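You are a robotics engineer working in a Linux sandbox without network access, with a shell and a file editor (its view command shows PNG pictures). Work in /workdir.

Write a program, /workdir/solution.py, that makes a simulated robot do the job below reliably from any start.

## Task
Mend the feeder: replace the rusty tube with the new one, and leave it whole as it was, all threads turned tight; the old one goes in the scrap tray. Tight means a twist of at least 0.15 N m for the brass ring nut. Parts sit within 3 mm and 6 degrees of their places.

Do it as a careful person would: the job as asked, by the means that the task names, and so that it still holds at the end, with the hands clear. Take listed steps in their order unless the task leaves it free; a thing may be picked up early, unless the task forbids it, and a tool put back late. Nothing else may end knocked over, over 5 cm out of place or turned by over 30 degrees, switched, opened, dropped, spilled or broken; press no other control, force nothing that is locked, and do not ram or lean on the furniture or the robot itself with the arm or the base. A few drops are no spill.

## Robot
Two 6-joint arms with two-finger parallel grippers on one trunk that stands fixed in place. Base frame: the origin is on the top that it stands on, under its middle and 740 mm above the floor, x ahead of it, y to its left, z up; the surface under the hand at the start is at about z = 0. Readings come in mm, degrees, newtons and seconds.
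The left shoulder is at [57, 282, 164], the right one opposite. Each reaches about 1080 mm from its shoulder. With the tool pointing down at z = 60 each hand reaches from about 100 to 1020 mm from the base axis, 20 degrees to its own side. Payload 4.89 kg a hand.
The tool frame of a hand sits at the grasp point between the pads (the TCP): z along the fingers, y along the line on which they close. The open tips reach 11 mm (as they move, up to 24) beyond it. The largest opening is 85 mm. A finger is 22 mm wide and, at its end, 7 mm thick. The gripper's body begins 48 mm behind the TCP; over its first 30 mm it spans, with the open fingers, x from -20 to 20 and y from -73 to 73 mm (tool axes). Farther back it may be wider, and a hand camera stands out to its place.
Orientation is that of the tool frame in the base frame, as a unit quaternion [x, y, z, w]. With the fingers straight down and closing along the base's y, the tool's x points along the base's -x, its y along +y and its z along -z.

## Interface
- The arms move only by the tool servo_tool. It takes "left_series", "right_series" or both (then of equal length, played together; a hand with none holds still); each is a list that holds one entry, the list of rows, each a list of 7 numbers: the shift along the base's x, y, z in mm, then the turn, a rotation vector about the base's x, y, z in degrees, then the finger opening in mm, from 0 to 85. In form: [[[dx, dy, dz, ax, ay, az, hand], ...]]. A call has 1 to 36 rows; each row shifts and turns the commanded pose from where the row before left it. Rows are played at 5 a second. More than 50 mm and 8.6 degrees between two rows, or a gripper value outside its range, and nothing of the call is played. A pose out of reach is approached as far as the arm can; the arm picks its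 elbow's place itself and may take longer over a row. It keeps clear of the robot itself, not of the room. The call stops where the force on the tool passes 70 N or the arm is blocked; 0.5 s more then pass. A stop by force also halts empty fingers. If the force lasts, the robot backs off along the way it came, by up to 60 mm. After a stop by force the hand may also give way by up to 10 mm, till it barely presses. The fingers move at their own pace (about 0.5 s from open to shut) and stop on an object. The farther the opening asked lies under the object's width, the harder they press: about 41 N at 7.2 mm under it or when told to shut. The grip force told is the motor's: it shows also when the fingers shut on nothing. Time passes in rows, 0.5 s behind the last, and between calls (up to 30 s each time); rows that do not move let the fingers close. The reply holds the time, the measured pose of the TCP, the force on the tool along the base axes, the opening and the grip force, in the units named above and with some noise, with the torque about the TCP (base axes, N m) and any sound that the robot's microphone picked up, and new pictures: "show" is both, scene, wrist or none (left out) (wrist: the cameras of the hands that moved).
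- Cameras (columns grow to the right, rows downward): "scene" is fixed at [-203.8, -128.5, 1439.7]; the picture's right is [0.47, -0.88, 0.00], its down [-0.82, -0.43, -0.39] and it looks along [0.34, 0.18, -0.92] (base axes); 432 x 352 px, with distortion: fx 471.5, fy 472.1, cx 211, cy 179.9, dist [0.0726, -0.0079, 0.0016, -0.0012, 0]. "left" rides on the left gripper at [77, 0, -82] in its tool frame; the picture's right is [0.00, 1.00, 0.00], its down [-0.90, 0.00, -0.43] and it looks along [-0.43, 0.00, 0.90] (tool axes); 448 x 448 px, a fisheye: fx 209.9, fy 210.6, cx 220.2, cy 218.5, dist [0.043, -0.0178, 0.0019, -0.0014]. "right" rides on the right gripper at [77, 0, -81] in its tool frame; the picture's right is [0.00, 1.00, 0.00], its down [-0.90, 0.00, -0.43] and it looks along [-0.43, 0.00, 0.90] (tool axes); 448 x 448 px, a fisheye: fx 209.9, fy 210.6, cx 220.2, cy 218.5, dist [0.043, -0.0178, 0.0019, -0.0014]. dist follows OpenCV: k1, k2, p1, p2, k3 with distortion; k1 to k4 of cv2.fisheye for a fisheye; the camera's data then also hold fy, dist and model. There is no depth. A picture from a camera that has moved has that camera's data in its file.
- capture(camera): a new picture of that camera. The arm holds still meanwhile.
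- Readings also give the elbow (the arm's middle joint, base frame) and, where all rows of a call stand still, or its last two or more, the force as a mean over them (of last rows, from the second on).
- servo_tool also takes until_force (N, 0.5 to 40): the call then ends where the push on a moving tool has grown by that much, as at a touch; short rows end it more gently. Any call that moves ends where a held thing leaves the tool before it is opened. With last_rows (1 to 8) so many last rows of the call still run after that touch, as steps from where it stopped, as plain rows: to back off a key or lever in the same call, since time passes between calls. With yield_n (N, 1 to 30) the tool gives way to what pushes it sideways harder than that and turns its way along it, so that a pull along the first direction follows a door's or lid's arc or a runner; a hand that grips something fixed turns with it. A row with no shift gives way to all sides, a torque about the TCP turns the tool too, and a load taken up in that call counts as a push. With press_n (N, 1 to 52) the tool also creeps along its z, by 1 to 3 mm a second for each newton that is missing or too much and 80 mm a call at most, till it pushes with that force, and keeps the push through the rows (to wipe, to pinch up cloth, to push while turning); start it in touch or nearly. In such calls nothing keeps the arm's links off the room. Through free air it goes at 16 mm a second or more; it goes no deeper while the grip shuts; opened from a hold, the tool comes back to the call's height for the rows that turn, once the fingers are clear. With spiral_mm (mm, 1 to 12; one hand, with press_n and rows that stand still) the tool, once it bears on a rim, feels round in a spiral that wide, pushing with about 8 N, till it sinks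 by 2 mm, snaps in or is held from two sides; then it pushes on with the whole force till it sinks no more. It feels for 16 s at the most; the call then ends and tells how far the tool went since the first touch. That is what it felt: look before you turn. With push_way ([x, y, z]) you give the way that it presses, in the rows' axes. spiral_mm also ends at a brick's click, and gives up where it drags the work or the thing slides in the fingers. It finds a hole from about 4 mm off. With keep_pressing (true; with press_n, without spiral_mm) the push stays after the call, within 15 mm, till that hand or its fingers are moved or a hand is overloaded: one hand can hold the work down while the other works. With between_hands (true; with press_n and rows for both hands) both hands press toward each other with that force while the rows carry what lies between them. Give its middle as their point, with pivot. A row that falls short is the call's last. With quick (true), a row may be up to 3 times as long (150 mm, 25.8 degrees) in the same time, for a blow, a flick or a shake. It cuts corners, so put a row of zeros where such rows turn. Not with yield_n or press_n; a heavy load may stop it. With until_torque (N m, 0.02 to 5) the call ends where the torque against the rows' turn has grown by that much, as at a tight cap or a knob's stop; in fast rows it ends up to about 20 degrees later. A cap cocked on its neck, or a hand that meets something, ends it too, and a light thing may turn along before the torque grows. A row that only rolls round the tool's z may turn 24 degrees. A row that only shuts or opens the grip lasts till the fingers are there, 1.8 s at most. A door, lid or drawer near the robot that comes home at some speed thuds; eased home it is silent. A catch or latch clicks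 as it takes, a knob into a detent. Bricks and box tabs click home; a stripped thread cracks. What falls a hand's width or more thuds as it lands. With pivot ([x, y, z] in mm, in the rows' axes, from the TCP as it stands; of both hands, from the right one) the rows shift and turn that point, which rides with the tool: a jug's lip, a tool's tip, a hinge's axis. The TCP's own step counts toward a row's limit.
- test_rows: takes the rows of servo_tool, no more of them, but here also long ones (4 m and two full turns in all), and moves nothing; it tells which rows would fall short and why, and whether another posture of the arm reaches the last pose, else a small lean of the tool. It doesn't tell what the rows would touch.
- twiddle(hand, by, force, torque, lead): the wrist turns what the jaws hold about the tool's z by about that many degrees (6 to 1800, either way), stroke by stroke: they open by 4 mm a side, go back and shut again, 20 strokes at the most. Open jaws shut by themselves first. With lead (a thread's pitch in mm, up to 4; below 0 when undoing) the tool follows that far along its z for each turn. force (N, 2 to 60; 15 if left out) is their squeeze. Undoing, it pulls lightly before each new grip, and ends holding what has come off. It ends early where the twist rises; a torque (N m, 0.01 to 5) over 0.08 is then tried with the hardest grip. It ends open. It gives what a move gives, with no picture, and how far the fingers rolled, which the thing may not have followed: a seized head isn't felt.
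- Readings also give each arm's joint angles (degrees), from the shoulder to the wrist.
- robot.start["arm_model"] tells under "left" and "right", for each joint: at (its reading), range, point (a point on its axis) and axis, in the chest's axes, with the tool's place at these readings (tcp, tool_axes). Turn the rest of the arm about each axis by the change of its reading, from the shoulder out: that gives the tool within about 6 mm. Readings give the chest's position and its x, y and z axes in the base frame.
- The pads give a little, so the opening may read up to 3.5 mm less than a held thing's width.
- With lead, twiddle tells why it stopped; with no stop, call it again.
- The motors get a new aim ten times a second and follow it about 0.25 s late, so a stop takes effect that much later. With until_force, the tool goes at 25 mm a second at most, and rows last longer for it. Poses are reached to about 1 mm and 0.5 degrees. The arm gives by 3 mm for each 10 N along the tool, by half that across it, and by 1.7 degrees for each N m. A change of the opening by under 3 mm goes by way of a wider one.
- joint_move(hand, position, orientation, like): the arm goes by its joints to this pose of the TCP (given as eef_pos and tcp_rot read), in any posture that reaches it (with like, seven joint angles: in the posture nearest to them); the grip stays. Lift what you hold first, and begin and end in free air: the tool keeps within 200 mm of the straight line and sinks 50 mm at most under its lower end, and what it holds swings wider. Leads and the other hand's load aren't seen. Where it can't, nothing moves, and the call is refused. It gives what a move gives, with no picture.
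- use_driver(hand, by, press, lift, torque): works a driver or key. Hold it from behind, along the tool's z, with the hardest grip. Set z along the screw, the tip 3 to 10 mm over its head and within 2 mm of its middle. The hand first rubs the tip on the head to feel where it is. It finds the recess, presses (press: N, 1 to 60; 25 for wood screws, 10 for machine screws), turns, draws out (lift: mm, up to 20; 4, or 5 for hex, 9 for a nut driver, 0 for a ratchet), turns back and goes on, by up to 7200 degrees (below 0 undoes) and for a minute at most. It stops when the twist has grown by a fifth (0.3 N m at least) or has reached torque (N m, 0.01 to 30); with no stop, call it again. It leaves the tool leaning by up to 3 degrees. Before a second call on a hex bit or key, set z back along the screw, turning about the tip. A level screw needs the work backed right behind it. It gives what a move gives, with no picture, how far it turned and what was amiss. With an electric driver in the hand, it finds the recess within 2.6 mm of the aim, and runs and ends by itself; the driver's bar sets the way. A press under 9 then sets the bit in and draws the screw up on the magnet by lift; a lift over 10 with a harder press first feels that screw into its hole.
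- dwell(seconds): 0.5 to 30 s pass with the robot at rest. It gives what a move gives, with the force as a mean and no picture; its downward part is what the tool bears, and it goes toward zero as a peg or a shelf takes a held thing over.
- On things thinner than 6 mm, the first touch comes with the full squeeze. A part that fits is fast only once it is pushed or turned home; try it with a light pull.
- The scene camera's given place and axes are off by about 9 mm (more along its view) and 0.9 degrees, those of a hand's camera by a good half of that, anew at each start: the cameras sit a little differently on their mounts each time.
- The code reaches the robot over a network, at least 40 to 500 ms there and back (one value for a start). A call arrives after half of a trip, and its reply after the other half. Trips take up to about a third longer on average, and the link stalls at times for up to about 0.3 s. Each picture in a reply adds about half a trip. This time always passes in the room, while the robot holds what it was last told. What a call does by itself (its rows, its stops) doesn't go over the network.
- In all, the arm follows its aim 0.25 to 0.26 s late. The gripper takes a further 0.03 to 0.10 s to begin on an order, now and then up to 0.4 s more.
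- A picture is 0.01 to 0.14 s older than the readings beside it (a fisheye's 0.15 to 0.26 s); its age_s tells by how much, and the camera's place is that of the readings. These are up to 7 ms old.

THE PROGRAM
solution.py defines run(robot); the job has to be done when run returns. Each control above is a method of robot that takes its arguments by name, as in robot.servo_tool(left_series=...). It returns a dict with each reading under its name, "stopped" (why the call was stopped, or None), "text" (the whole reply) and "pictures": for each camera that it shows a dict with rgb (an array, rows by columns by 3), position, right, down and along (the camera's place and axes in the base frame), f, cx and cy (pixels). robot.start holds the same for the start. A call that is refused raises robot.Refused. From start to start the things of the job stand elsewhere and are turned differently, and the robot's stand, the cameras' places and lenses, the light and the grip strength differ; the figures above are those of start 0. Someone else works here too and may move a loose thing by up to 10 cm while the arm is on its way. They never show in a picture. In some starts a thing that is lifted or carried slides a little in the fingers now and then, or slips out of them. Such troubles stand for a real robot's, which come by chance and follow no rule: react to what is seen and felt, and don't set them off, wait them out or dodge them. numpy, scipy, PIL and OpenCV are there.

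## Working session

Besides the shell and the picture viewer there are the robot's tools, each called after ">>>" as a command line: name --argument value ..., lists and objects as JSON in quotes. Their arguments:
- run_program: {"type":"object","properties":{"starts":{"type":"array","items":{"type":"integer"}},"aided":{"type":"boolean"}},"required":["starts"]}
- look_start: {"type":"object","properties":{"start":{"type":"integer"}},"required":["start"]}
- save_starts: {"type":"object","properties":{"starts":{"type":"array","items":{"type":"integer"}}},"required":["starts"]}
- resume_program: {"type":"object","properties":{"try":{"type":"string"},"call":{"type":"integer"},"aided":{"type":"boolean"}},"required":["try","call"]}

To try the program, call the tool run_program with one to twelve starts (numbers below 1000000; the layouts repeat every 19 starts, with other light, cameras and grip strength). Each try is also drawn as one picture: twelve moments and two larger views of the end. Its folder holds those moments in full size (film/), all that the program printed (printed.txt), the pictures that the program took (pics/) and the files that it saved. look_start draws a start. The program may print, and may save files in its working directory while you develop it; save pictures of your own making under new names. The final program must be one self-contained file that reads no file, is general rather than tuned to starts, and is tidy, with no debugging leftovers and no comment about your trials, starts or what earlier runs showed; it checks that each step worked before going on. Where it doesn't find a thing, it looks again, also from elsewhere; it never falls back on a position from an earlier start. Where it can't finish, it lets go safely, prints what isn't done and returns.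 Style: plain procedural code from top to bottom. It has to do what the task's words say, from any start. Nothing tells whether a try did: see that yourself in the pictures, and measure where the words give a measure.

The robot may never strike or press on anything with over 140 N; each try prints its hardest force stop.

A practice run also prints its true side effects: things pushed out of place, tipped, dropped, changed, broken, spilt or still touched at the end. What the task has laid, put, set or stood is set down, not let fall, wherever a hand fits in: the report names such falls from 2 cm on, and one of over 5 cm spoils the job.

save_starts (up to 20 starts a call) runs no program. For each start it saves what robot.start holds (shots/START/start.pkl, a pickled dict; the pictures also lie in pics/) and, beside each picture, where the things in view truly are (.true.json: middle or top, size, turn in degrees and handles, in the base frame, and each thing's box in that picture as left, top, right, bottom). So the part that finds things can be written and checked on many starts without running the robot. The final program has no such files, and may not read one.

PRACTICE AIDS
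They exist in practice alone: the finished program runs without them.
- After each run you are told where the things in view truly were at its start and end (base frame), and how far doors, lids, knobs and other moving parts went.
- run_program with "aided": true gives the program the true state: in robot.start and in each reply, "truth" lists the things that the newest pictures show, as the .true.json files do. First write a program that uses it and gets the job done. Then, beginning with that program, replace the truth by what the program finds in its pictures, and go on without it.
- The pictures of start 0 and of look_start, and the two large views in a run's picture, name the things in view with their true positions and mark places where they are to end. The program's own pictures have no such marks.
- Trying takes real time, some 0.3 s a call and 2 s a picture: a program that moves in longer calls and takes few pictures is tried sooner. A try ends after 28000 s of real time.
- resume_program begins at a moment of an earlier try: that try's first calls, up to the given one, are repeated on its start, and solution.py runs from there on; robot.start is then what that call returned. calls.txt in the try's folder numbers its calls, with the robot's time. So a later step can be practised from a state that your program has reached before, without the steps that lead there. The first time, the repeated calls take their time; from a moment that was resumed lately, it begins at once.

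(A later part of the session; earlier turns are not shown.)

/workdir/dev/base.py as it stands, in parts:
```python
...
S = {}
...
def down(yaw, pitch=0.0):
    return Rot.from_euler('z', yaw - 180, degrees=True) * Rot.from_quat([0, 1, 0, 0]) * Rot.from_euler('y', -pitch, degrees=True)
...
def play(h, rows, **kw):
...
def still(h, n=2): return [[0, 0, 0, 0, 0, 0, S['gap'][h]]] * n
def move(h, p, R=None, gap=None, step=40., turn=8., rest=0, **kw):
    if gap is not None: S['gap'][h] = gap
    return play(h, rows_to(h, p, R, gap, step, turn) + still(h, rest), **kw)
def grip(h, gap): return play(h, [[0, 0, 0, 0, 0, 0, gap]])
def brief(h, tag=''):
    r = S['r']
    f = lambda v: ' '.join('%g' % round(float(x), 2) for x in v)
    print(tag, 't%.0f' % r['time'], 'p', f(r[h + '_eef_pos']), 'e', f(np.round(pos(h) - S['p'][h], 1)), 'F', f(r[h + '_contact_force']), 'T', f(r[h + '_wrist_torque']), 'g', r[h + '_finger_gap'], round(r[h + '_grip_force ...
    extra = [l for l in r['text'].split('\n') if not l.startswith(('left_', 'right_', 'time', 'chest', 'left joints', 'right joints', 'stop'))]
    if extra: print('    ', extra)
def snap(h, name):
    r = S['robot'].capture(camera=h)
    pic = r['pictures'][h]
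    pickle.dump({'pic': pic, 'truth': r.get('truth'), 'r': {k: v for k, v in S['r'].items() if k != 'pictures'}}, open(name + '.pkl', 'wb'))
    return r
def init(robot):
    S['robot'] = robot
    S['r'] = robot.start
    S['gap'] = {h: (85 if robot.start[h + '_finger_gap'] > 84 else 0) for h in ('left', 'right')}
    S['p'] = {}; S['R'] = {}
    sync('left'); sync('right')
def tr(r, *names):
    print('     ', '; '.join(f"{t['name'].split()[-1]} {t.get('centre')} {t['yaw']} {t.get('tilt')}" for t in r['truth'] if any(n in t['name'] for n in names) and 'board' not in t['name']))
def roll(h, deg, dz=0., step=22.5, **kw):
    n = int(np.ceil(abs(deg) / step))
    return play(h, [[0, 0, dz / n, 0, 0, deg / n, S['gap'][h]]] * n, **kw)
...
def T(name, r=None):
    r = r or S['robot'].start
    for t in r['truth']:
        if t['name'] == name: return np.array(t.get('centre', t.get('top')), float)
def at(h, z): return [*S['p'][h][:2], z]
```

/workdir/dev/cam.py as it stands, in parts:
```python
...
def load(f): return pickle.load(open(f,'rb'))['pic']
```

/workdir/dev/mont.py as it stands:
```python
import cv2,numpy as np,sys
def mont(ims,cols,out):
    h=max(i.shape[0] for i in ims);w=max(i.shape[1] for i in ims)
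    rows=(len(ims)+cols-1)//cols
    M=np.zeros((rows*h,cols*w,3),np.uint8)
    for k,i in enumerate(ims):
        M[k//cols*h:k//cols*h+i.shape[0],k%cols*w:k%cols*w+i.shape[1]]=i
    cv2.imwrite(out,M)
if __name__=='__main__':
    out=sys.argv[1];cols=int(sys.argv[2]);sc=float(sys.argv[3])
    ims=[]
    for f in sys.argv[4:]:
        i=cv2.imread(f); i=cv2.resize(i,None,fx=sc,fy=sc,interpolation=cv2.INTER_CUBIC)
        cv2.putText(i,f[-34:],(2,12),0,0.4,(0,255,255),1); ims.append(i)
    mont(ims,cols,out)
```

```bash
cd /workdir; head -n -25 runs/007_start0/printed.txt | cut -c1-150
```

```text
   settle [1.1, 0.7, 0.4]
0 t25 p 225.7 19.9 226.2 e -0.5 0.2 -2.3 F 0 0.2 -3.8 T 0.05 0.03 -0.01 g 5.9 39 J7 139.3 
1 t32 p 227 21.3 228.2 e 0.8 1.6 -0.8 F 0.4 -0.4 -3.8 T -0.04 0.1 0 g 5.7 40 J7 139.1 
2 t39 p 225.7 19.4 228.6 e -0.5 -0.3 -0.9 F -0.3 -0.1 -3.5 T 0.09 -0.01 0 g 5.9 40 J7 139.6 
3 t46 p 226.2 19 228.2 e 0 -0.7 -1.8 F -1.3 0.5 -3.9 T 0.26 0.07 -0.01 g 6.4 40 J7 139.4 
4 t52 p 226.4 20.4 229.8 e 0.2 0.7 -0.7 F 0.3 0.5 -3.3 T 0.02 0 0.01 g 6.1 39 J7 139.2 
5 t59 p 226.4 19.3 230.7 e 0.2 -0.4 -0.3 F -0.6 -0.4 -3.4 T 0.03 0.04 -0.04 g 5.7 40 J7 139.4 
6 t66 p 226.6 19.3 230.2 e 0.4 -0.4 -1.3 F -0.2 1.2 -5.2 T 0.19 0.2 0.05 g 6.1 40 J7 139.3 
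7 t72 p 225.7 20 230.4 e -0.5 0.3 -1.6 F 0.4 -0.1 -4.5 T -0.03 0.02 0 g 6.0 39 J7 139.0 
8 t79 p 226.7 20 231.1 e 0.5 0.3 -1.4 F 0.2 -0.1 -3.8 T -0.01 0.08 -0.04 g 6.1 40 J7 139.1 
9 t86 p 226.3 19.5 232.1 e 0.1 -0.2 -0.9 F -0.2 0 -3.1 T 0.11 0 0 g 6.1 40 J7 139.6 
10 t93 p 225.5 19.9 231.7 e -0.7 0.2 -1.8 F 0.5 0.4 -4.1 T 0.03 -0.03 0 g 5.9 39 J7 139.4 
11 t100 p 226.9 19.3 233.5 e 0.7 -0.4 -0.5 F 0.6 -0.5 -1.1 T -0.02 0 0.02 g 6.0 39 J7 139.5 
   again t101 p 226.9 19.3 237.6 e 0.7 -0.4 -0.4 F 0.4 0 0.3 T 0.04 0 -0.03 g 6.0 40 J7 139.5 
nut down t110 p 385.2 -100.8 52 e 0.2 -0.8 0 F -0.6 -0.1 0.8 T 0 0.02 -0.01 g 6.0 40 J7 -44.4 stopped in row 6
      nut [385.0, -100.0, 34.0] 90.0 0
   settle [0.8, 0.1]
cap t122 p 225 19.9 196.6 e 0.6 0.1 -0.4 F 1.3 0.1 0.1 T 0 0.02 -0.03 g 26.3 40 J7 -40.3 
cap up t123 p 225.3 19.9 230.6 e 0.9 0.1 0.6 F -0.2 0 -0.4 T -0.01 0.01 0.01 g 26.3 41 J7 -40.3 
      cap [225.0, 19.0, 212.0] -90.0 0; foot [225.0, 20.0, 103.0] -90.0 0
cap down t129 p 384.7 -29.5 36.8 e -0.3 0.5 0 F 0 0.1 0.9 T -0.01 -0.01 -0.01 g 26.3 40 J7 -49.6 stopped in row 5
      cap [385.0, -30.0, 18.0] -90.0 0
   settle [1.5, 1.0, 0.2]
roof t141 p 224.7 20 187.7 e -0 0.2 -0.3 F 0.2 0.9 0.7 T 0.02 0.02 -0.01 g 25.0 41 J7 -40.3 
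roof up t143 p 225.1 19.2 255.5 e 0.4 -0.6 0.5 F -0.2 0.4 -0.5 T -0.03 -0.02 -0.01 g 25.0 41 J7 -40.3 
      roof [225.0, 19.0, 223.0] -90.0 0; foot [225.0, 20.0, 103.0] -90.0 0
roof down t149 p 495.5 -20.2 61.5 e 0.5 -0.2 0 F 0.2 0.7 1.2 T 0 -0.03 -0.02 g 25.0 41 J7 -57.0 stopped in row 5
      roof [495.0, -21.0, 29.0] -90.0 0
   settle [0.6, 0.2]
collar t161 p 225.2 19.8 158.9 e -0.2 0.1 -0.6 F 0 0.9 0.2 T -0.02 0.01 -0.01 g 57.7 40 J7 -40.3 
collar up t163 p 224.9 19 232.8 e -0.5 -0.7 -0.7 F -0.2 0.4 -1.8 T -0.03 0.03 0.03 g 57.7 41 J7 -40.2 
      collar [225.0, 19.0, 214.0] -90.0 0; foot [225.0, 20.0, 103.0] -90.0 0
collar down t169 p 385.7 59.9 39.9 e 0.7 -0.1 0 F -0.3 -0.3 1.7 T 0 -0.02 -0.01 g 57.7 40 J7 -58.0 stopped in row 6
      collar [386.0, 60.0, 22.0] -90.0 0
   settle [0.4]
tube t180 p 224.9 20.7 147.1 e -0.1 0.7 -0.9 F -0.7 -0.7 0.5 T 0.01 -0.02 0.06 g 54.2 40 J7 -40.4 
tube up t184 p 226.4 18.8 328.1 e 1.4 -1.2 -0.9 F 0.3 -0.8 -0.6 T 0 0.01 -0.01 g 54.2 40 J7 -40.4 
      tube [158.0, 192.0, 69.0] -54.0 0; tube [226.0, 18.0, 262.0] -90.0 0; foot [225.0, 20.0, 103.0] -90.0 0
tube_old down t190 p 225.1 -157.8 139.1 e 0.1 0.2 0 F -0.6 0.1 0.6 T -0.04 -0.01 -0.01 g 54.2 40 J7 -28.7 stopped in row 5
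      tube [158.0, 192.0, 69.0] -54.0 0; tube [225.0, -159.0, 73.0] -90.0 0
      tube [158.0, 192.0, 69.0] -54.0 0; foot [225.0, 20.0, 103.0] -90.0 0
   settle [1.4, 0.6, 0.5, 0.5, 1.0, 0.9]
new t209 p 158.4 192.7 137.7 e 0.3 0.2 0.7 F -0.5 0.3 2.9 T 0 0.01 0 g 56.0 40 J7 -56.2 
      tube [226.0, 20.0, 265.0] -54.0 0
   settle [2.8, 0.4]
new down t221 p 226.8 17.9 150.2 e 0.1 -0.6 0 F 0.2 0.5 1.3 T 0.01 0.04 0 g 56.0 41 J7 -40.4 stopped in row 1
      tube [226.0, 19.0, 81.0] -54.0 0; foot [225.0, 19.0, 103.0] -90.0 0
      collar [386.0, 60.0, 22.0] -90.0 0
   settle [1.3, 0.2]
collar again t233 p 385.5 60 40.6 e -0.7 -0.9 0.7 F 0.6 0.9 1 T 0.03 -0.01 -0.01 g 57.9 41 J7 -58.0 
      collar [223.0, 20.0, 236.0] -90.0 0; foot [225.0, 19.0, 103.0] -90.0 0
   settle [3.7, 0.5, 1.2, 0.4]
collar poke 4 t249 p 230 19.3 161.8 e -1 -0.6 0 F -0.6 -0.1 0.1 T 0 0.03 0.02 g 57.9 41 J7 -40.8 stopped in row 3
      collar [225.0, 20.0, 141.0] -90.0 0; foot [225.0, 20.0, 103.0] -90.0 0
      roof [495.0, -21.0, 29.0] -90.0 0
   settle [1.0, 0.7, 0.6, 0.9, 0.5, 0.6]
roof again t264 p 496 -19.8 61.1 e 0.6 -0.3 -0.4 F 1 -0.8 0.2 T -0.03 -0.01 0 g 24.9 41 J7 -57.1 
      roof [223.0, 18.0, 246.0] -90.0 0; foot [225.0, 20.0, 103.0] -90.0 0
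   settle [0.3]
roof poke 4 t273 p 228.4 20.5 229.1 e -0.6 0.1 0 F -0.7 -0.1 -0.1 T -0.01 0.05 0 g 24.9 41 J7 -40.8 stopped in row 1
   settle [0.6, 0.6, 0.6, 1.1, 0.4]
roof poke 3 t281 p 227.8 19.8 228.3 e -0.2 -0.1 0 F -0.5 -0.2 -0.8 T 0.01 0.03 -0.01 g 24.9 40 J7 -40.7 stopped in row 1
   settle [0.6, 0.7, 0.5, 0.5, 0.5, 0.5]
roof poke 2 t291 p 226.6 19.4 227.1 e -0.8 -0.1 0 F 0 0.2 0 T 0.01 0.01 0 g 24.9 41 J7 -40.5 stopped in row 1
   settle [0.2]
roof poke 1 t300 p 225.5 20.7 187.1 e -0.5 0.3 0 F 0.2 0.5 1.3 T 0 0.01 -0.01 g 24.9 40 J7 -40.5 stopped in row 3
      roof [225.0, 20.0, 155.0] -90.0 0; foot [226.0, 19.0, 103.0] -90.0 0
      cap [385.0, -30.0, 18.0] -90.0 0
   settle [1.5, 0.5, 0.6, 1.1, 0.6, 0.6]
cap again t314 p 385.3 -29.4 37 e -0.5 0.1 0.2 F 0.1 -0.8 -0.3 T 0.05 -0.02 -0.03 g 26.2 40 J7 -49.8 
      cap [224.0, 20.0, 233.0] -90.0 0; foot [226.0, 19.0, 103.0] -90.0 0
   settle [1.9, 1.3, 1.4, 0.4]
cap poke 4 t324 p 230.3 19.1 218.1 e -0.4 0.1 0 F 0 0.1 -0.5 T -0.01 -0.01 0.02 g 26.2 40 J7 -40.8 stopped in row 5
   settle [0.9, 0.7, 0.9, 0.3]
cap poke 3 t330 p 228 19.4 216.9 e -0.5 -0.2 0 F -0.8 0.4 -0.2 T -0.03 0 0.01 g 26.2 41 J7 -40.7 stopped in row 5
   settle [0.5, 0.4]
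cap poke 2 t335 p 227.9 19.5 216.5 e -0 0.8 0 F -1.1 -0.5 1 T 0.02 -0.02 0 g 26.2 41 J7 -40.6 stopped in row 5
   settle [0.1]
cap poke 1 t340 p 226.6 19.3 197.2 e -0.4 0.2 0 F -1.4 1 0 T 0 0.01 -0.02 g 26.2 41 J7 -40.5 stopped in row 1
      cap [226.0, 19.0, 178.0] -86.0 0; foot [226.0, 20.0, 103.0] -90.0 0
      nut [385.0, -101.0, 34.0] 90.0 0
   settle [1.2, 0.9, 0.3]
nut again t352 p 385.3 -100.4 53.1 e -0.2 0.7 1.1 F 1.3 -1 -0.2 T 0 -0.03 0 g 5.9 40 J7 -44.5 
      nut [228.0, 21.0, 249.0] 90.0 0; foot [226.0, 20.0, 103.0] -90.0 0
   settle [1.3, 0.2]
nut poke 4 t361 p 229.9 20 233.9 e 0.9 -0.1 0 F -0.4 -0.1 1.2 T -0.03 0 0.01 g 5.9 40 J7 -40.9 stopped in row 5
   settle [0.7, 1.6, 0.2]
nut poke 3 t366 p 228.8 20.5 233.9 e 0.5 0.4 0 F 0.4 -1.4 0.4 T 0 -0.02 -0.02 g 5.9 39 J7 -40.8 stopped in row 3
   settle [0.9, 0.8, 0.8, 0.2]
nut poke 2 t372 p 228 19.9 233.9 e -0.4 0.2 0 F -1.1 -0.3 0.3 T 0.03 -0.02 0.02 g 5.9 40 J7 -40.7 stopped in row 4
   settle [1.3, 0.9, 0.9, 0.3]
nut poke 1 t378 p 227.6 20.5 233.4 e 0.3 0.4 0 F -0.2 0.2 -1.2 T 0.01 0.03 -0.04 g 5.9 40 J7 -40.7 stopped in row 4
   settle [1.6, 0.6, 0.5, 0.8, 0.1]
nut poke 0 t385 p 224.9 20 230.9 e -1.7 0.1 0 F -1 -0.6 0.9 T 0.06 0 0 g 5.9 40 J7 -40.4 stopped in row 6
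   settle [1.0, 1.0, 0.6, 0.5, 0.5, 0.9]
nut on t394 p 225 19.8 230.9 e -0.6 0.5 0 F -0.4 1.3 -0.4 T -0.02 0 -0.03 g 5.9 40 J7 139.3 stopped in row 6
in 0 t398 p 225.3 19.8 230.3 e -0.3 0.5 1 F -0.4 1.8 2.8 T 0.07 0.05 0.03 g 5.9 40 J7 -40.7 
in 1 t405 p 225.4 19.9 230.3 e -0.2 0.6 1.5 F -0.9 2.4 3.9 T 0.04 0.01 0.06 g 5.9 39 J7 -40.6 
```

```bash
cd /workdir; for s in 5 9; do echo == $s; grep -A12 "^tube_old" runs/007_start$s/printed.txt | cut -c1-260;  done; echo; grep -h "poke\|again t\| down " runs/007_start14/printed.txt | cut -c1-75; grep -h -B1 "again  *t" runs/007_start{5,9,14}/printed.txt | grep "^[0-9]" | cut -c1-90; python3 dev/mont.py dev/m.png 4 0.9 runs/007_start{5,9}/film/0[4-7]*.png
```

```text
== 5
tube_old down t190 p 224.8 -108.6 141.6 e -0.2 -0.6 0 F -0.8 0 1.1 T 0.01 -0.01 0.01 g 55.0 38 J7 -31.6 stopped in row 5
      tube [242.0, 335.0, 69.0] -49.0 0; tube [225.0, -108.0, 73.0] -90.0 0
      tube [242.0, 335.0, 69.0] -49.0 0; foot [225.0, 70.0, 103.0] -90.0 0
   settle [3.2, 1.1, 1.3, 1.2, 0.2]
new t207 p 242.1 335.2 173.3 e -2.1 0.4 36.3 F 0.5 -0.7 -0.1 T 0.01 -0.03 -0.01 g 0.0 30 J7 -107.3 
      tube [242.0, 335.0, 69.0] -49.0 0
   settle [1.1, 0.4]
new down t217 p 224.9 69.6 216.8 e 0.8 -0.6 0 F 0.7 0.1 0.9 T 0 0.01 0.03 g 0.0 28 J7 -45.7 stopped in row 4
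      tube [242.0, 335.0, 69.0] -49.0 0; foot [225.0, 70.0, 103.0] -90.0 0
      collar [385.0, 109.0, 22.0] -90.0 0
   settle [0.9, 0.3]
collar again t228 p 384.6 108.3 40.5 e -0.3 0.4 0.6 F -1.6 0.7 3 T 0.05 0.05 0.01 g 57.8 37 J7 -63.7 
      collar [224.0, 73.0, 235.0] -90.0 0; foot [225.0, 70.0, 103.0] -90.0 0
== 9
tube_old down t235 p 274.8 -307.9 221.6 e -0.2 0.1 89.6 F 0.2 1.1 -0.8 T 0.03 0.02 -0.01 g 54.1 40 J7 -26.5 
      tube [231.0, 111.0, 69.0] 123.0 0; tube [275.0, -308.0, 73.0] -90.0 0
      tube [231.0, 111.0, 69.0] 123.0 0
   settle [0.5, 0.6, 0.5, 0.5, 0.7, 0.4]
new t262 p 230.7 110.8 226.8 e -1 -0.7 89.8 F 0.5 0.5 0.2 T -0.02 0.05 -0.02 g 0.1 30 J7 -51.1 
      tube [231.0, 111.0, 69.0] 123.0 0
   settle [0.9, 0.1]
new down t277 p 275.1 -129.4 229.6 e -0.6 0.4 89.6 F -0.9 0.6 -0.4 T 0.01 -0.01 0 g 0.1 31 J7 -34.4 
      tube [231.0, 111.0, 69.0] 123.0 0; foot [275.0, -130.0, 103.0] -90.0 0
      collar [434.0, -91.0, 22.0] -90.0 0
   settle [0.9, 1.0, 0.7, 0.6, 0.6, 0.7]
collar again t298 p 433.9 -90.1 130.2 e -0.9 0.6 88.5 F -0.5 -0.7 -0.2 T 0 0 -0.01 g 0.0 33 J7 -48.3 
      collar [434.0, -91.0, 22.0] -90.0 0; foot [275.0, -130.0, 103.0] -90.0 0

   again t119 p 224.7 19.4 238.5 e 0.4 0 -0 F -0.1 0.6 0.1 T -0.04 -0.02 0.
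nut down t129 p 384.9 -100.6 52.4 e -0.1 -0.6 0 F 0.6 1.5 0.5 T 0 0.03 0.01
cap down t156 p 384.2 -29.9 38.4 e -0.8 0.1 0 F 0.4 -0.7 0 T 0 0 0.03 g 26.
roof down t183 p 495.1 -20.1 61.5 e 0.1 -0.1 0 F 0.7 -0.5 0 T -0.01 -0.07 -
collar down t206 p 385.2 60.2 40.3 e 0.2 0.2 0 F -0.4 0.1 -0.1 T 0.02 0 -0.
tube_old down t229 p 225.8 -158.6 140.3 e 0.8 -0.6 0 F 0.9 -0.4 0.1 T -0.01
new down t261 p 224.2 19.7 149.1 e -0.8 -0.3 0 F -0.8 -0.1 -0.3 T 0.01 -0.0
collar again t276 p 385.3 60.2 41 e 0.2 -0.2 0.7 F 0.1 0.1 0.1 T 0.01 -0.01
collar poke 4 t290 p 229 20.1 221.9 e -0.3 0.7 0 F -0.3 0 0.5 T 0.01 -0.03 
collar poke 3 t300 p 227.9 19.8 160.9 e -0.1 -0.1 0 F -1.8 0.2 -0.9 T -0.01
roof again t315 p 494.9 -20.5 63.1 e -0.2 0.7 1.6 F -0.7 -0.4 -0.3 T -0.01 
roof poke 4 t331 p 228.2 19.5 230.5 e -0.9 -0.4 0 F -2 -0.2 0.7 T -0.04 0.0
roof poke 3 t342 p 227.1 18.5 189.3 e -1 -0.4 0 F -1.7 0.1 0 T 0 0.06 0.02 
cap again t358 p 384.5 -30.1 38.3 e 0.2 -0.3 -0.1 F -0.5 -0.1 -0.1 T 0.03 0
cap poke 4 t372 p 229.4 20.1 219.3 e 0.1 0.1 0 F 0 0.4 -0.7 T 0 0 0 g 26.4 
cap poke 3 t378 p 227 19.9 217.3 e -1 0.6 0 F -0.3 -0.8 0.4 T 0.04 0 0 g 26
cap poke 2 t390 p 226.9 19.4 198.6 e 0.2 0.3 0 F -1.5 0 -0.7 T -0.03 0.01 -
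nut again t403 p 384.9 -100.4 54.1 e -0.6 -0.5 1.7 F -0.2 -0.3 0.3 T 0.03 -
nut poke 4 t412 p 228.3 19.9 235.2 e 0.4 0.3 0 F 0.7 0.1 0.3 T 0.01 -0.01 0
nut poke 3 t416 p 228.1 20.7 235.2 e 0.1 0.5 0 F 0 0.2 0.6 T -0.02 -0.03 0 
nut poke 2 t422 p 226.4 19.6 232.3 e -0.5 0.2 0 F -0.7 -0.6 1.3 T -0.03 0.0
nut poke 1 t428 p 225.4 20.6 232.2 e -0.3 -0 0 F -0.7 -1.9 -0.3 T -0.08 0 -
nut poke 0 t437 p 224.9 20.9 232.3 e -0.1 0.2 0 F -0.5 -1.4 0.9 T -0.01 -0.
nut poke -1 t443 p 224.4 19.5 232.2 e 0.3 0.2 0 F 0.1 -1.3 -0.4 T 0.03 -0.0
nut poke -2 t452 p 224.2 19.7 232.4 e 1.5 0.4 0 F 1.2 -1.4 0.2 T 0 -0.06 0.
12 t104 p 225 70.1 233.1 e 0 0.1 -1.4 F -0.4 0.2 -0.2 T 0 0 0.02 g 6.0 36 J7 134.7 
12 t120 p 275.6 -129.9 234.9 e -0.1 0.2 0.4 F 0.3 -0.5 -0.3 T -0.01 -0.03 0.03 g 6.1 40 J7
12 t117 p 224.5 19.3 234.3 e 0.2 -0.1 -0.2 F 0.5 0.8 -0.5 T -0.02 0.04 0.03 g 5.7 36 J7 13
```

View /workdir/dev/m.png

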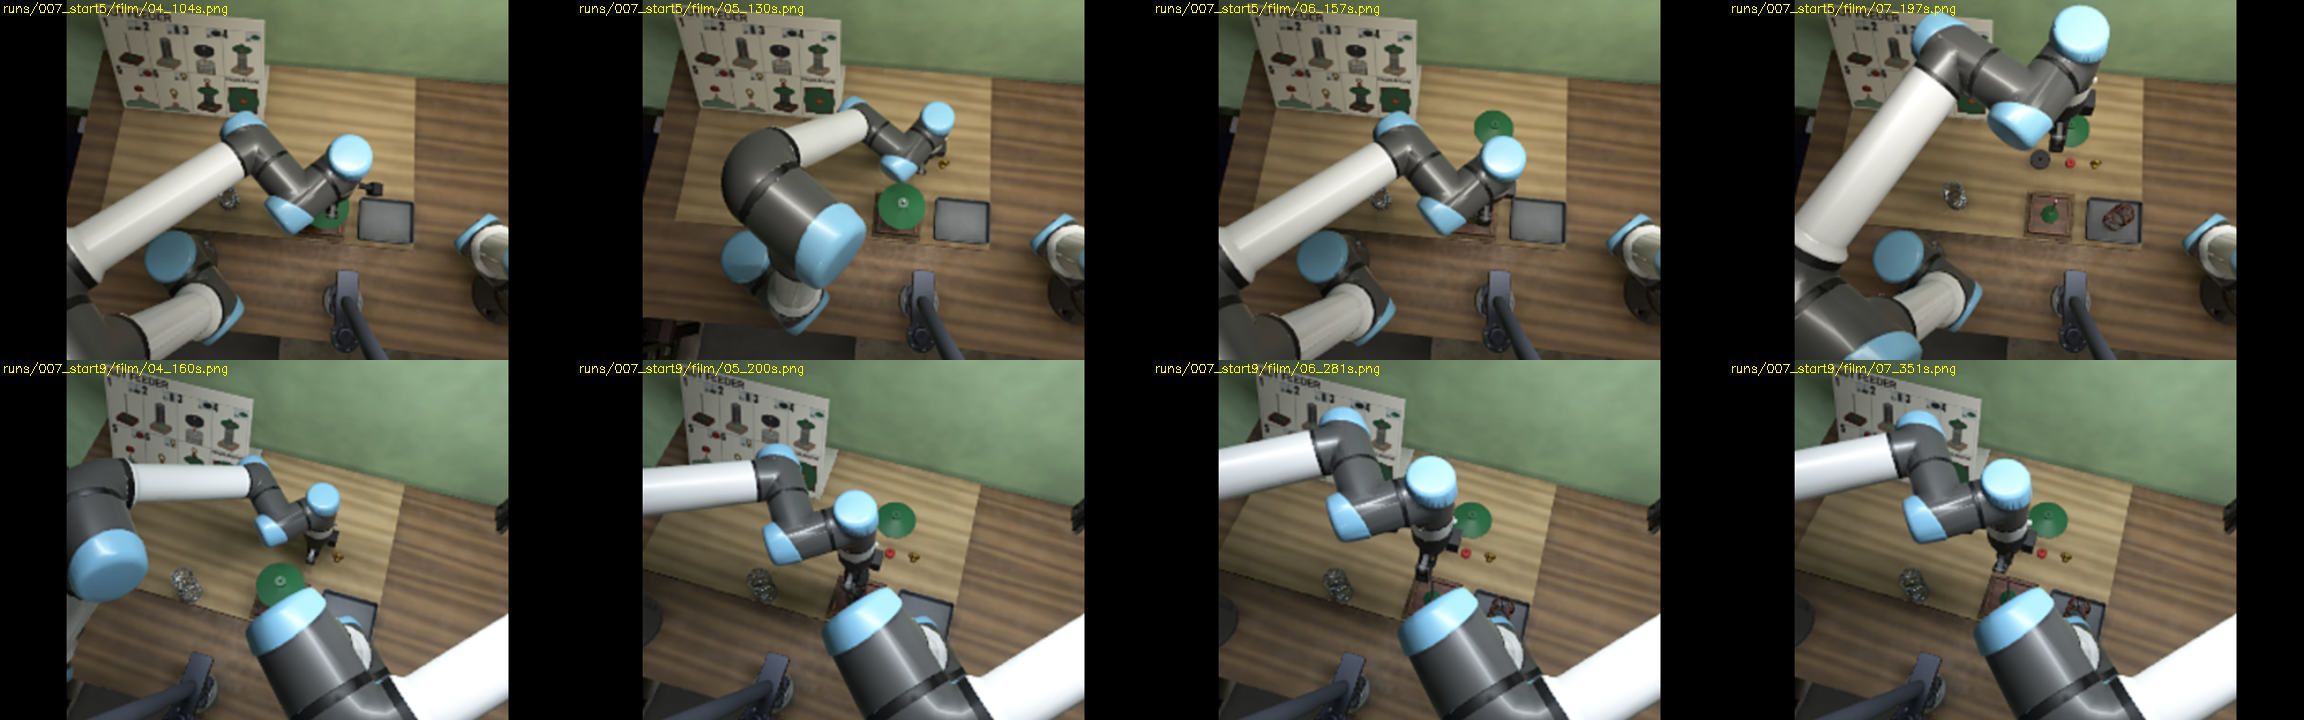

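```bash
cd /workdir; tail -5 runs/007_start0/calls.txt; cat > dev/e6.py <<'E'
def run(robot):
    init(robot)
    h='left'
    log=[]
    def twist(d):
        play(h,[[0,0,0,0,0,d/2,0]]*2+still(h,4))
        r=S['r']; log.append((round(r[h+'_joint angles'][6]),r[h+'_wrist_torque'][2],r[h+'_finger_gap']))
        ex=[l for l in r['text'].split('\n') if not l.startswith(('left_', 'right_', 'time', 'chest', 'left joints', 'right joints'))]
        if ex: log.append(ex)
        return r[h+'_wrist_torque'][2]
    for k in range(14):
        twist(4)
    print('loosen',log); log.clear(); tr(robot.capture(camera='scene'),'nut','foot','cap')
    for k in range(40):
        if twist(-4)>0.8: break
    print('tighten',log); log.clear(); tr(robot.capture(camera='scene'),'nut','foot','cap')
    for k in range(8):
        twist(4)
    print('loosen',log); log.clear()
    grip(h,80); move(h,at(h,300)); move(h,[300,200,300],down(90))
    def test(p,yaw,pitch=0,verbose=False):
        d=np.array([p[0],p[1],300.])-S['p'][h]; w=(down(yaw,pitch)*S['R'][h].inv()).as_rotvec(degrees=True)
        r=robot.test_rows(left_series=[[[*map(float,d),*map(float,w),80],[0,0,float(p[2]-300),0,0,0,80]]])
        if verbose: print({k:v for k,v in r.items() if k not in('truth',)})
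        return r
    test([242,335,137],90,0,True); test([242,335,137],50,0,True); test([300,200,137],50,0,True)
E
cat dev/base.py dev/e6.py > solution.py
```

```text
310 503.2 s servo_tool
311 504.9 s servo_tool
312 506.2 s servo_tool
313 507.5 s servo_tool
314 507.7 s capture
```

>>> resume_program --try "runs/007_start0" --call 311

```text
start 0: the program crashed; ended at 535 s after 15 calls; force stops 0; side effects: nf nut is still touched; picture: runs/008_start0/film.png
truly, at the start (base frame, mm): new tube middle [158.0, 192.0, 69.0], turned -54.0 degrees; feeder roof middle [225.0, 20.0, 155.0], turned -90.0 degrees; red rain cap middle [225.0, 20.0, 178.0], turned -90.0 degrees; brass ring nut middle [225.0, 20.0, 206.0], turned -90.0 degrees; rusty tube middle [225.0, 20.0, 81.0], turned -90.0 degrees; scrap tray top [225.0, -158.0, 16.0], turned -90.0 degrees; leaflet middle [592.0, 426.0, 145.0], turned -90.0 degrees; nut feeder job board middle [421.0, 200.0, 11.0], turned -90.0 degrees
truly, at the end (base frame, mm): new tube middle [225.0, 19.0, 81.0], turned -54.0 degrees; feeder roof middle [225.0, 20.0, 155.0], turned -89.0 degrees; red rain cap middle [225.0, 20.0, 178.0], turned -90.0 degrees; brass ring nut middle [225.0, 20.0, 206.0], turned -81.0 degrees; rusty tube middle [225.0, -159.0, 73.0], turned -90.0 degrees; scrap tray top [225.0, -158.0, 16.0], turned -90.0 degrees; feeder foot middle [225.0, 20.0, 103.0], turned -90.0 degrees; scrap tray middle [225.0, -158.0, 27.0], turned -90.0 degrees; nut feeder job board middle [421.0, 200.0, 11.0], turned -90.0 degrees
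loosen [(96, -0.18, 6.0), (100, -0.21, 6.0), (105, -0.1, 6.0), (108, -0.07, 6.0), (112, -0.05, 6.0), (116, -0.06, 6.0), (121, -0.04, 6.0), (124, -0.04, 6.0), (129, -0.01, 6.0), (133, -0.05, 6.0), (137, -0.04, 6.0), (140, -0.04, 6.0), (145, -0.02, 6.0), (148, -0.04, 6.0)]
Traceback (most recent call last):
  File "solution.py", line 86, in run
    print('loosen',log); log.clear(); tr(robot.capture(camera='scene'),'nut','foot','cap')
                                      ~~^^^^^^^^^^^^^^^^^^^^^^^^^^^^^^^^^^^^^^^^^^^^^^^^^^
  File "solution.py", line 57, in tr
    print('     ', '; '.join(f"{t['name'].split()[-1]} {t.get('centre')} {t['yaw']} {t.get('tilt')}" for t in r['truth'] if any(n in t['name'] for n in names) and 'board' not in t['name']))
                                                                                                              ~^^^^^^^^^
KeyError: 'truth'
```

```bash
cd /workdir; head -c 1500 $(ls -d runs/* | tail -1)/printed.txt
```

```text
loosen [(96, -0.18, 6.0), (100, -0.21, 6.0), (105, -0.1, 6.0), (108, -0.07, 6.0), (112, -0.05, 6.0), (116, -0.06, 6.0), (121, -0.04, 6.0), (124, -0.04, 6.0), (129, -0.01, 6.0), (133, -0.05, 6.0), (137, -0.04, 6.0), (140, -0.04, 6.0), (145, -0.02, 6.0), (148, -0.04, 6.0)]
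Traceback (most recent call last):
  File "solution.py", line 86, in run
    print('loosen',log); log.clear(); tr(robot.capture(camera='scene'),'nut','foot','cap')
                                      ~~^^^^^^^^^^^^^^^^^^^^^^^^^^^^^^^^^^^^^^^^^^^^^^^^^^
  File "solution.py", line 57, in tr
    print('     ', '; '.join(f"{t['name'].split()[-1]} {t.get('centre')} {t['yaw']} {t.get('tilt')}" for t in r['truth'] if any(n in t['name'] for n in names) and 'board' not in t['name']))
                                                                                                              ~^^^^^^^^^
KeyError: 'truth'
```

```bash
cd /workdir; sed -i "s/; tr(robot.capture(camera='scene'),'nut','foot','cap')//" dev/e6.py; cat dev/base.py dev/e6.py > solution.py
```

```text
(no output)
```

>>> resume_program --try "runs/007_start0" --call 311

```text
start 0: the program ran to its end; ended at 609 s after 55 calls; force stops 0; side effects: none; picture: runs/009_start0/film.png
truly, at the start (base frame, mm): new tube middle [158.0, 192.0, 69.0], turned -54.0 degrees; feeder roof middle [225.0, 20.0, 155.0], turned -90.0 degrees; red rain cap middle [225.0, 20.0, 178.0], turned -90.0 degrees; brass ring nut middle [225.0, 20.0, 206.0], turned -90.0 degrees; rusty tube middle [225.0, 20.0, 81.0], turned -90.0 degrees; scrap tray top [225.0, -158.0, 16.0], turned -90.0 degrees; leaflet middle [592.0, 426.0, 145.0], turned -90.0 degrees; nut feeder job board middle [421.0, 200.0, 11.0], turned -90.0 degrees
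truly, at the end (base frame, mm): new tube middle [225.0, 19.0, 81.0], turned -54.0 degrees; feeder roof middle [225.0, 20.0, 155.0], turned -89.0 degrees; red rain cap middle [225.0, 20.0, 178.0], turned -90.0 degrees; brass ring nut middle [225.0, 20.0, 206.0], turned -158.0 degrees; rusty tube middle [225.0, -159.0, 73.0], turned -90.0 degrees; scrap tray top [225.0, -158.0, 16.0], turned -90.0 degrees; nut feeder job board middle [421.0, 200.0, 11.0], turned -90.0 degrees; feeder foot middle [225.0, 20.0, 103.0], turned -89.0 degrees; leaflet middle [592.0, 426.0, 145.0], turned -90.0 degrees
loosen [(96, -0.18, 6.0), (100, -0.21, 6.0), (105, -0.1, 6.0), (108, -0.07, 6.0), (112, -0.05, 6.0), (116, -0.06, 6.0), (121, -0.04, 6.0), (124, -0.04, 6.0), (129, -0.01, 6.0), (133, -0.05, 6.0), (137, -0.04, 6.0), (140, -0.04, 6.0), (145, -0.02, 6.0), (148, -0.04, 6.0)]
tighten [(145, 0.02, 6.0), (141, -0.01, 6.0), (137, 0.02, 6.0), (133, 0.02, 6.0), (129, 0.05, 6.0), (125, 0.04, 6.0), (121, 0.09, 6.0), (117, 0.06, 6.0), (113, 0.08, 6.0), (109, 0.12, 6.0), (105, 0.16, 6.0), (101, 0.16, 6.0), (97, 0.25, 6.0), (93, 0.26, 6.0), (89, 0.29, 6.0), (85, 0.28, 6.0), (81, 0.38, 6.0), (77, 0.42, 6.7), (73, 0.41, 6.7), (69, 0.45, 6.7), (65, 0.7, 6.7), (62, 0.57, 6.7), (58, 0.66, 6.7), (54, 0.75, 6.7), (50, 0.77, 7.1), (46, 0.8, 8.3), (42, 0.91, 9.7)]
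loosen [(46, 0.78, 7.6), (49, 0.48, 6.7), (52, -0.35, 5.6), (55, -0.62, 6.3), (60, -0.67, 6.3), (64, -0.51, 6.3), (68, -0.49, 6.3), (72, -0.44, 6.3)]
{'stopped': None, 'text': "left hand would fall short: row 2 (row 2: the arm would meet the robot's body; short by 37.0 mm and 0.0 degrees; no clear posture reaches the last pose from here; it does with the tool turned by [0.0, 15.0, 0.0] degrees about the base axes)", 'left hand would fall short': "row 2 (row 2: the arm would meet the robot's body; short by 37.0 mm and 0.0 degrees; no clear posture reaches the last pose from here; it does with the tool turned by [0.0, 15.0, 0.0] degrees about the base axes)", 'pictures': {}}
{'stopped': None, 'text': 'every row is in reach', 'every row is in reach': '', 'pictures': {}}
{'stopped': None, 'text': 'every row is in reach', 'every row is in reach': '', 'pictures': {}}
```

```bash
cd /workdir; head -c 700 $(ls -d runs/* | tail -1)/printed.txt
```

```text
loosen [(96, -0.18, 6.0), (100, -0.21, 6.0), (105, -0.1, 6.0), (108, -0.07, 6.0), (112, -0.05, 6.0), (116, -0.06, 6.0), (121, -0.04, 6.0), (124, -0.04, 6.0), (129, -0.01, 6.0), (133, -0.05, 6.0), (137, -0.04, 6.0), (140, -0.04, 6.0), (145, -0.02, 6.0), (148, -0.04, 6.0)]
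tighten [(145, 0.02, 6.0), (141, -0.01, 6.0), (137, 0.02, 6.0), (133, 0.02, 6.0), (129, 0.05, 6.0), (125, 0.04, 6.0), (121, 0.09, 6.0), (117, 0.06, 6.0), (113, 0.08, 6.0), (109, 0.12, 6.0), (105, 0.16, 6.0), (101, 0.16, 6.0), (97, 0.25, 6.0), (93, 0.26, 6.0), (89, 0.29, 6.0), (85, 0.28, 6.0), (81, 0.38, 6.0), (77, 0.42, 6.7), (73, 0.41, 6.7), (69, 0.45, 6.7), (65, 0.7, 6.7), (62, 0.57, 6.7), (58, 0.66, 6.7), (54, 0.75, 6.7),
```

```bash
cd /workdir
cd dev; cat > pk.py <<'E'
import sys,cv2
from cam import load
from mont import mont
cols=int(sys.argv[1]); sc=float(sys.argv[2]); ims=[]
for f in sys.argv[3:]:
    i=load(f)['rgb'][:380,:,::-1].copy(); i=cv2.resize(i,None,fx=sc,fy=sc,interpolation=cv2.INTER_CUBIC)
    cv2.putText(i,f[-26:-4],(2,12),0,0.45,(0,255,255),1); ims.append(i)
mont(ims,cols,'m.png')
E
R=../runs/007_start; python3 pk.py 4 1 ${R}14/{survey,bare,new1,new2,new3,collar4,collar5,roof5,cap4,cap5,nut4,nut5}.pkl
```

```text
(no output)
```

View /workdir/dev/m.png

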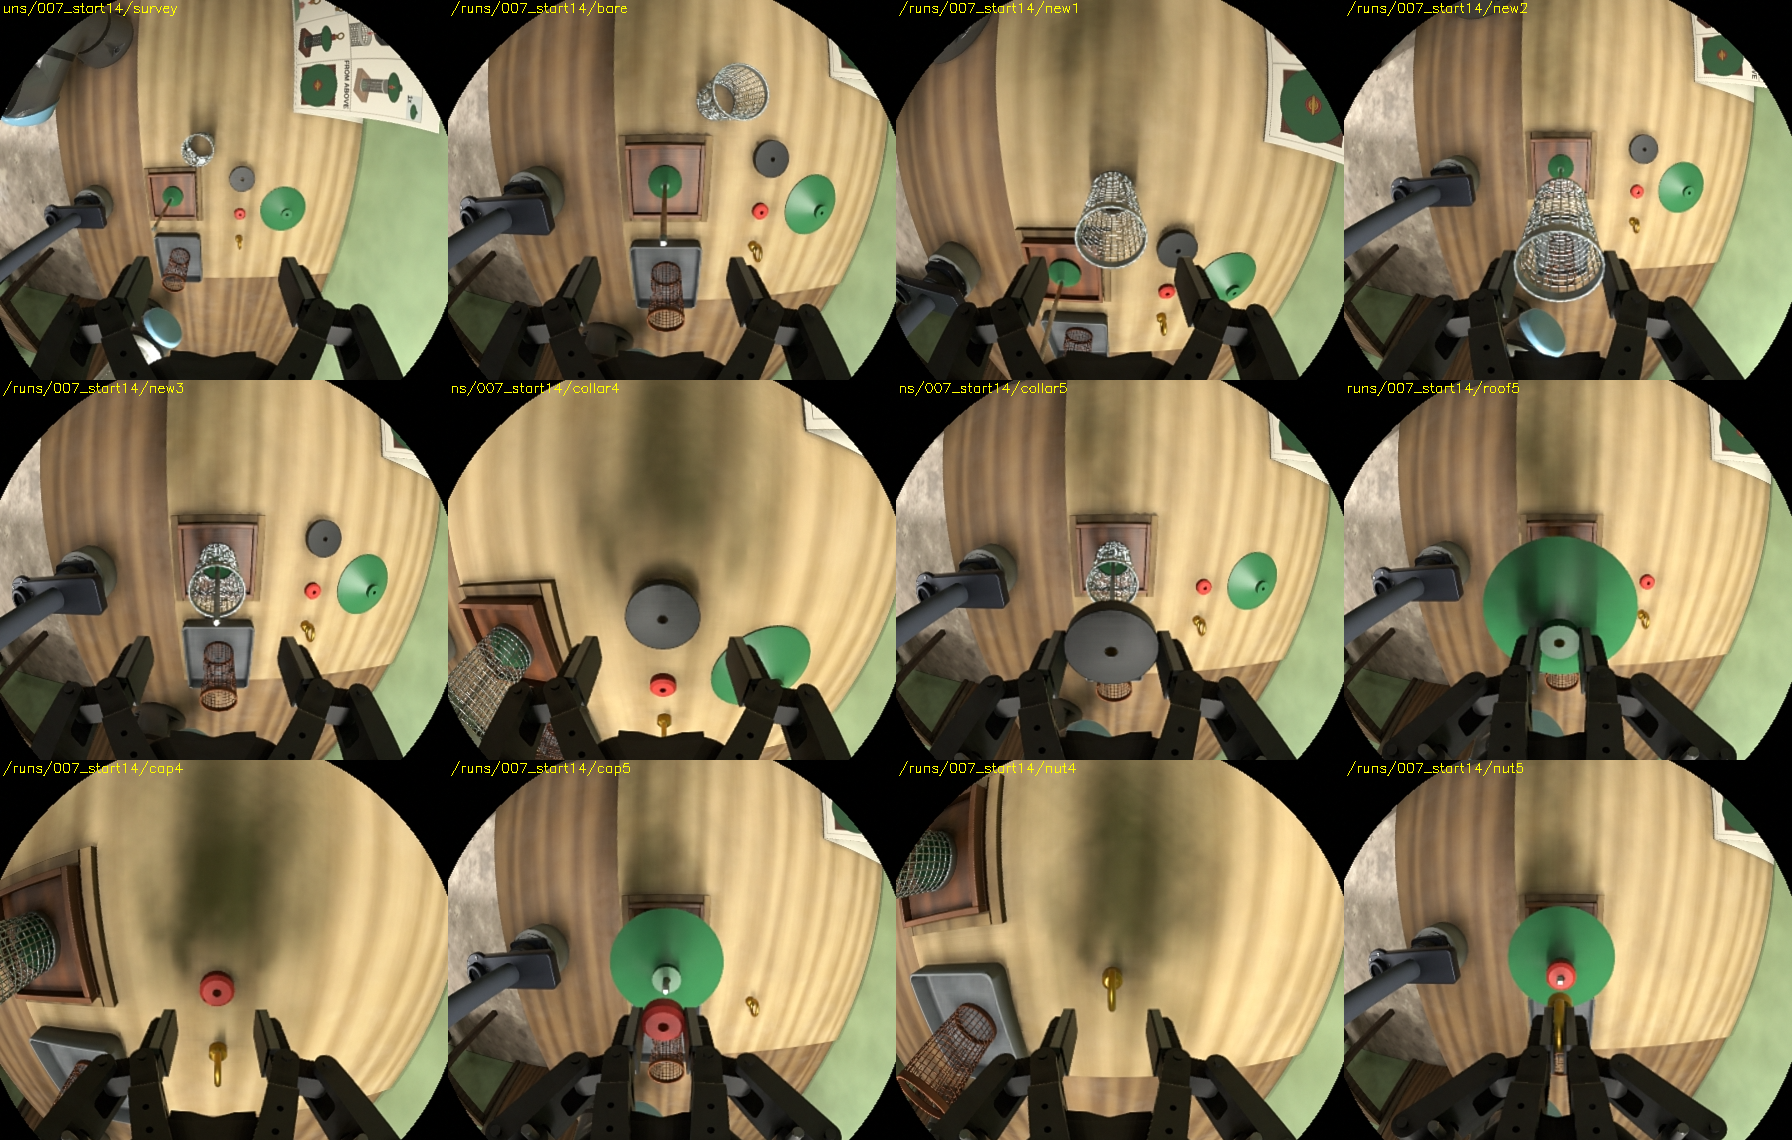

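```bash
cd /workdir; cat > dev/e7.py <<'E'
def run(robot):
    init(robot)
    h='left'
    move('right',[480,-395,650]); brief('right')
    c=T('brass ring nut'); x,y=c[:2]
    move(h,[330,100,400],down(90),rest=1); r=snap(h,'s0')
    t=T('new tube',r)
    move(h,[x,y,335],down(0),rest=1); snap(h,'s1')
    move(h,[x,y,255]); roll(h,270); play(h,still(h,1)); snap(h,'s2')
    roll(h,-180); play(h,still(h,1)); snap(h,'s4')
    move(h,at(h,300)); move(h,[t[0],t[1],300],rest=1); snap(h,'t0')
    move(h,[t[0],t[1],190],rest=1); snap(h,'t1'); brief(h)
E
cat dev/base.py dev/e7.py > solution.py
```

```text
(no output)
```

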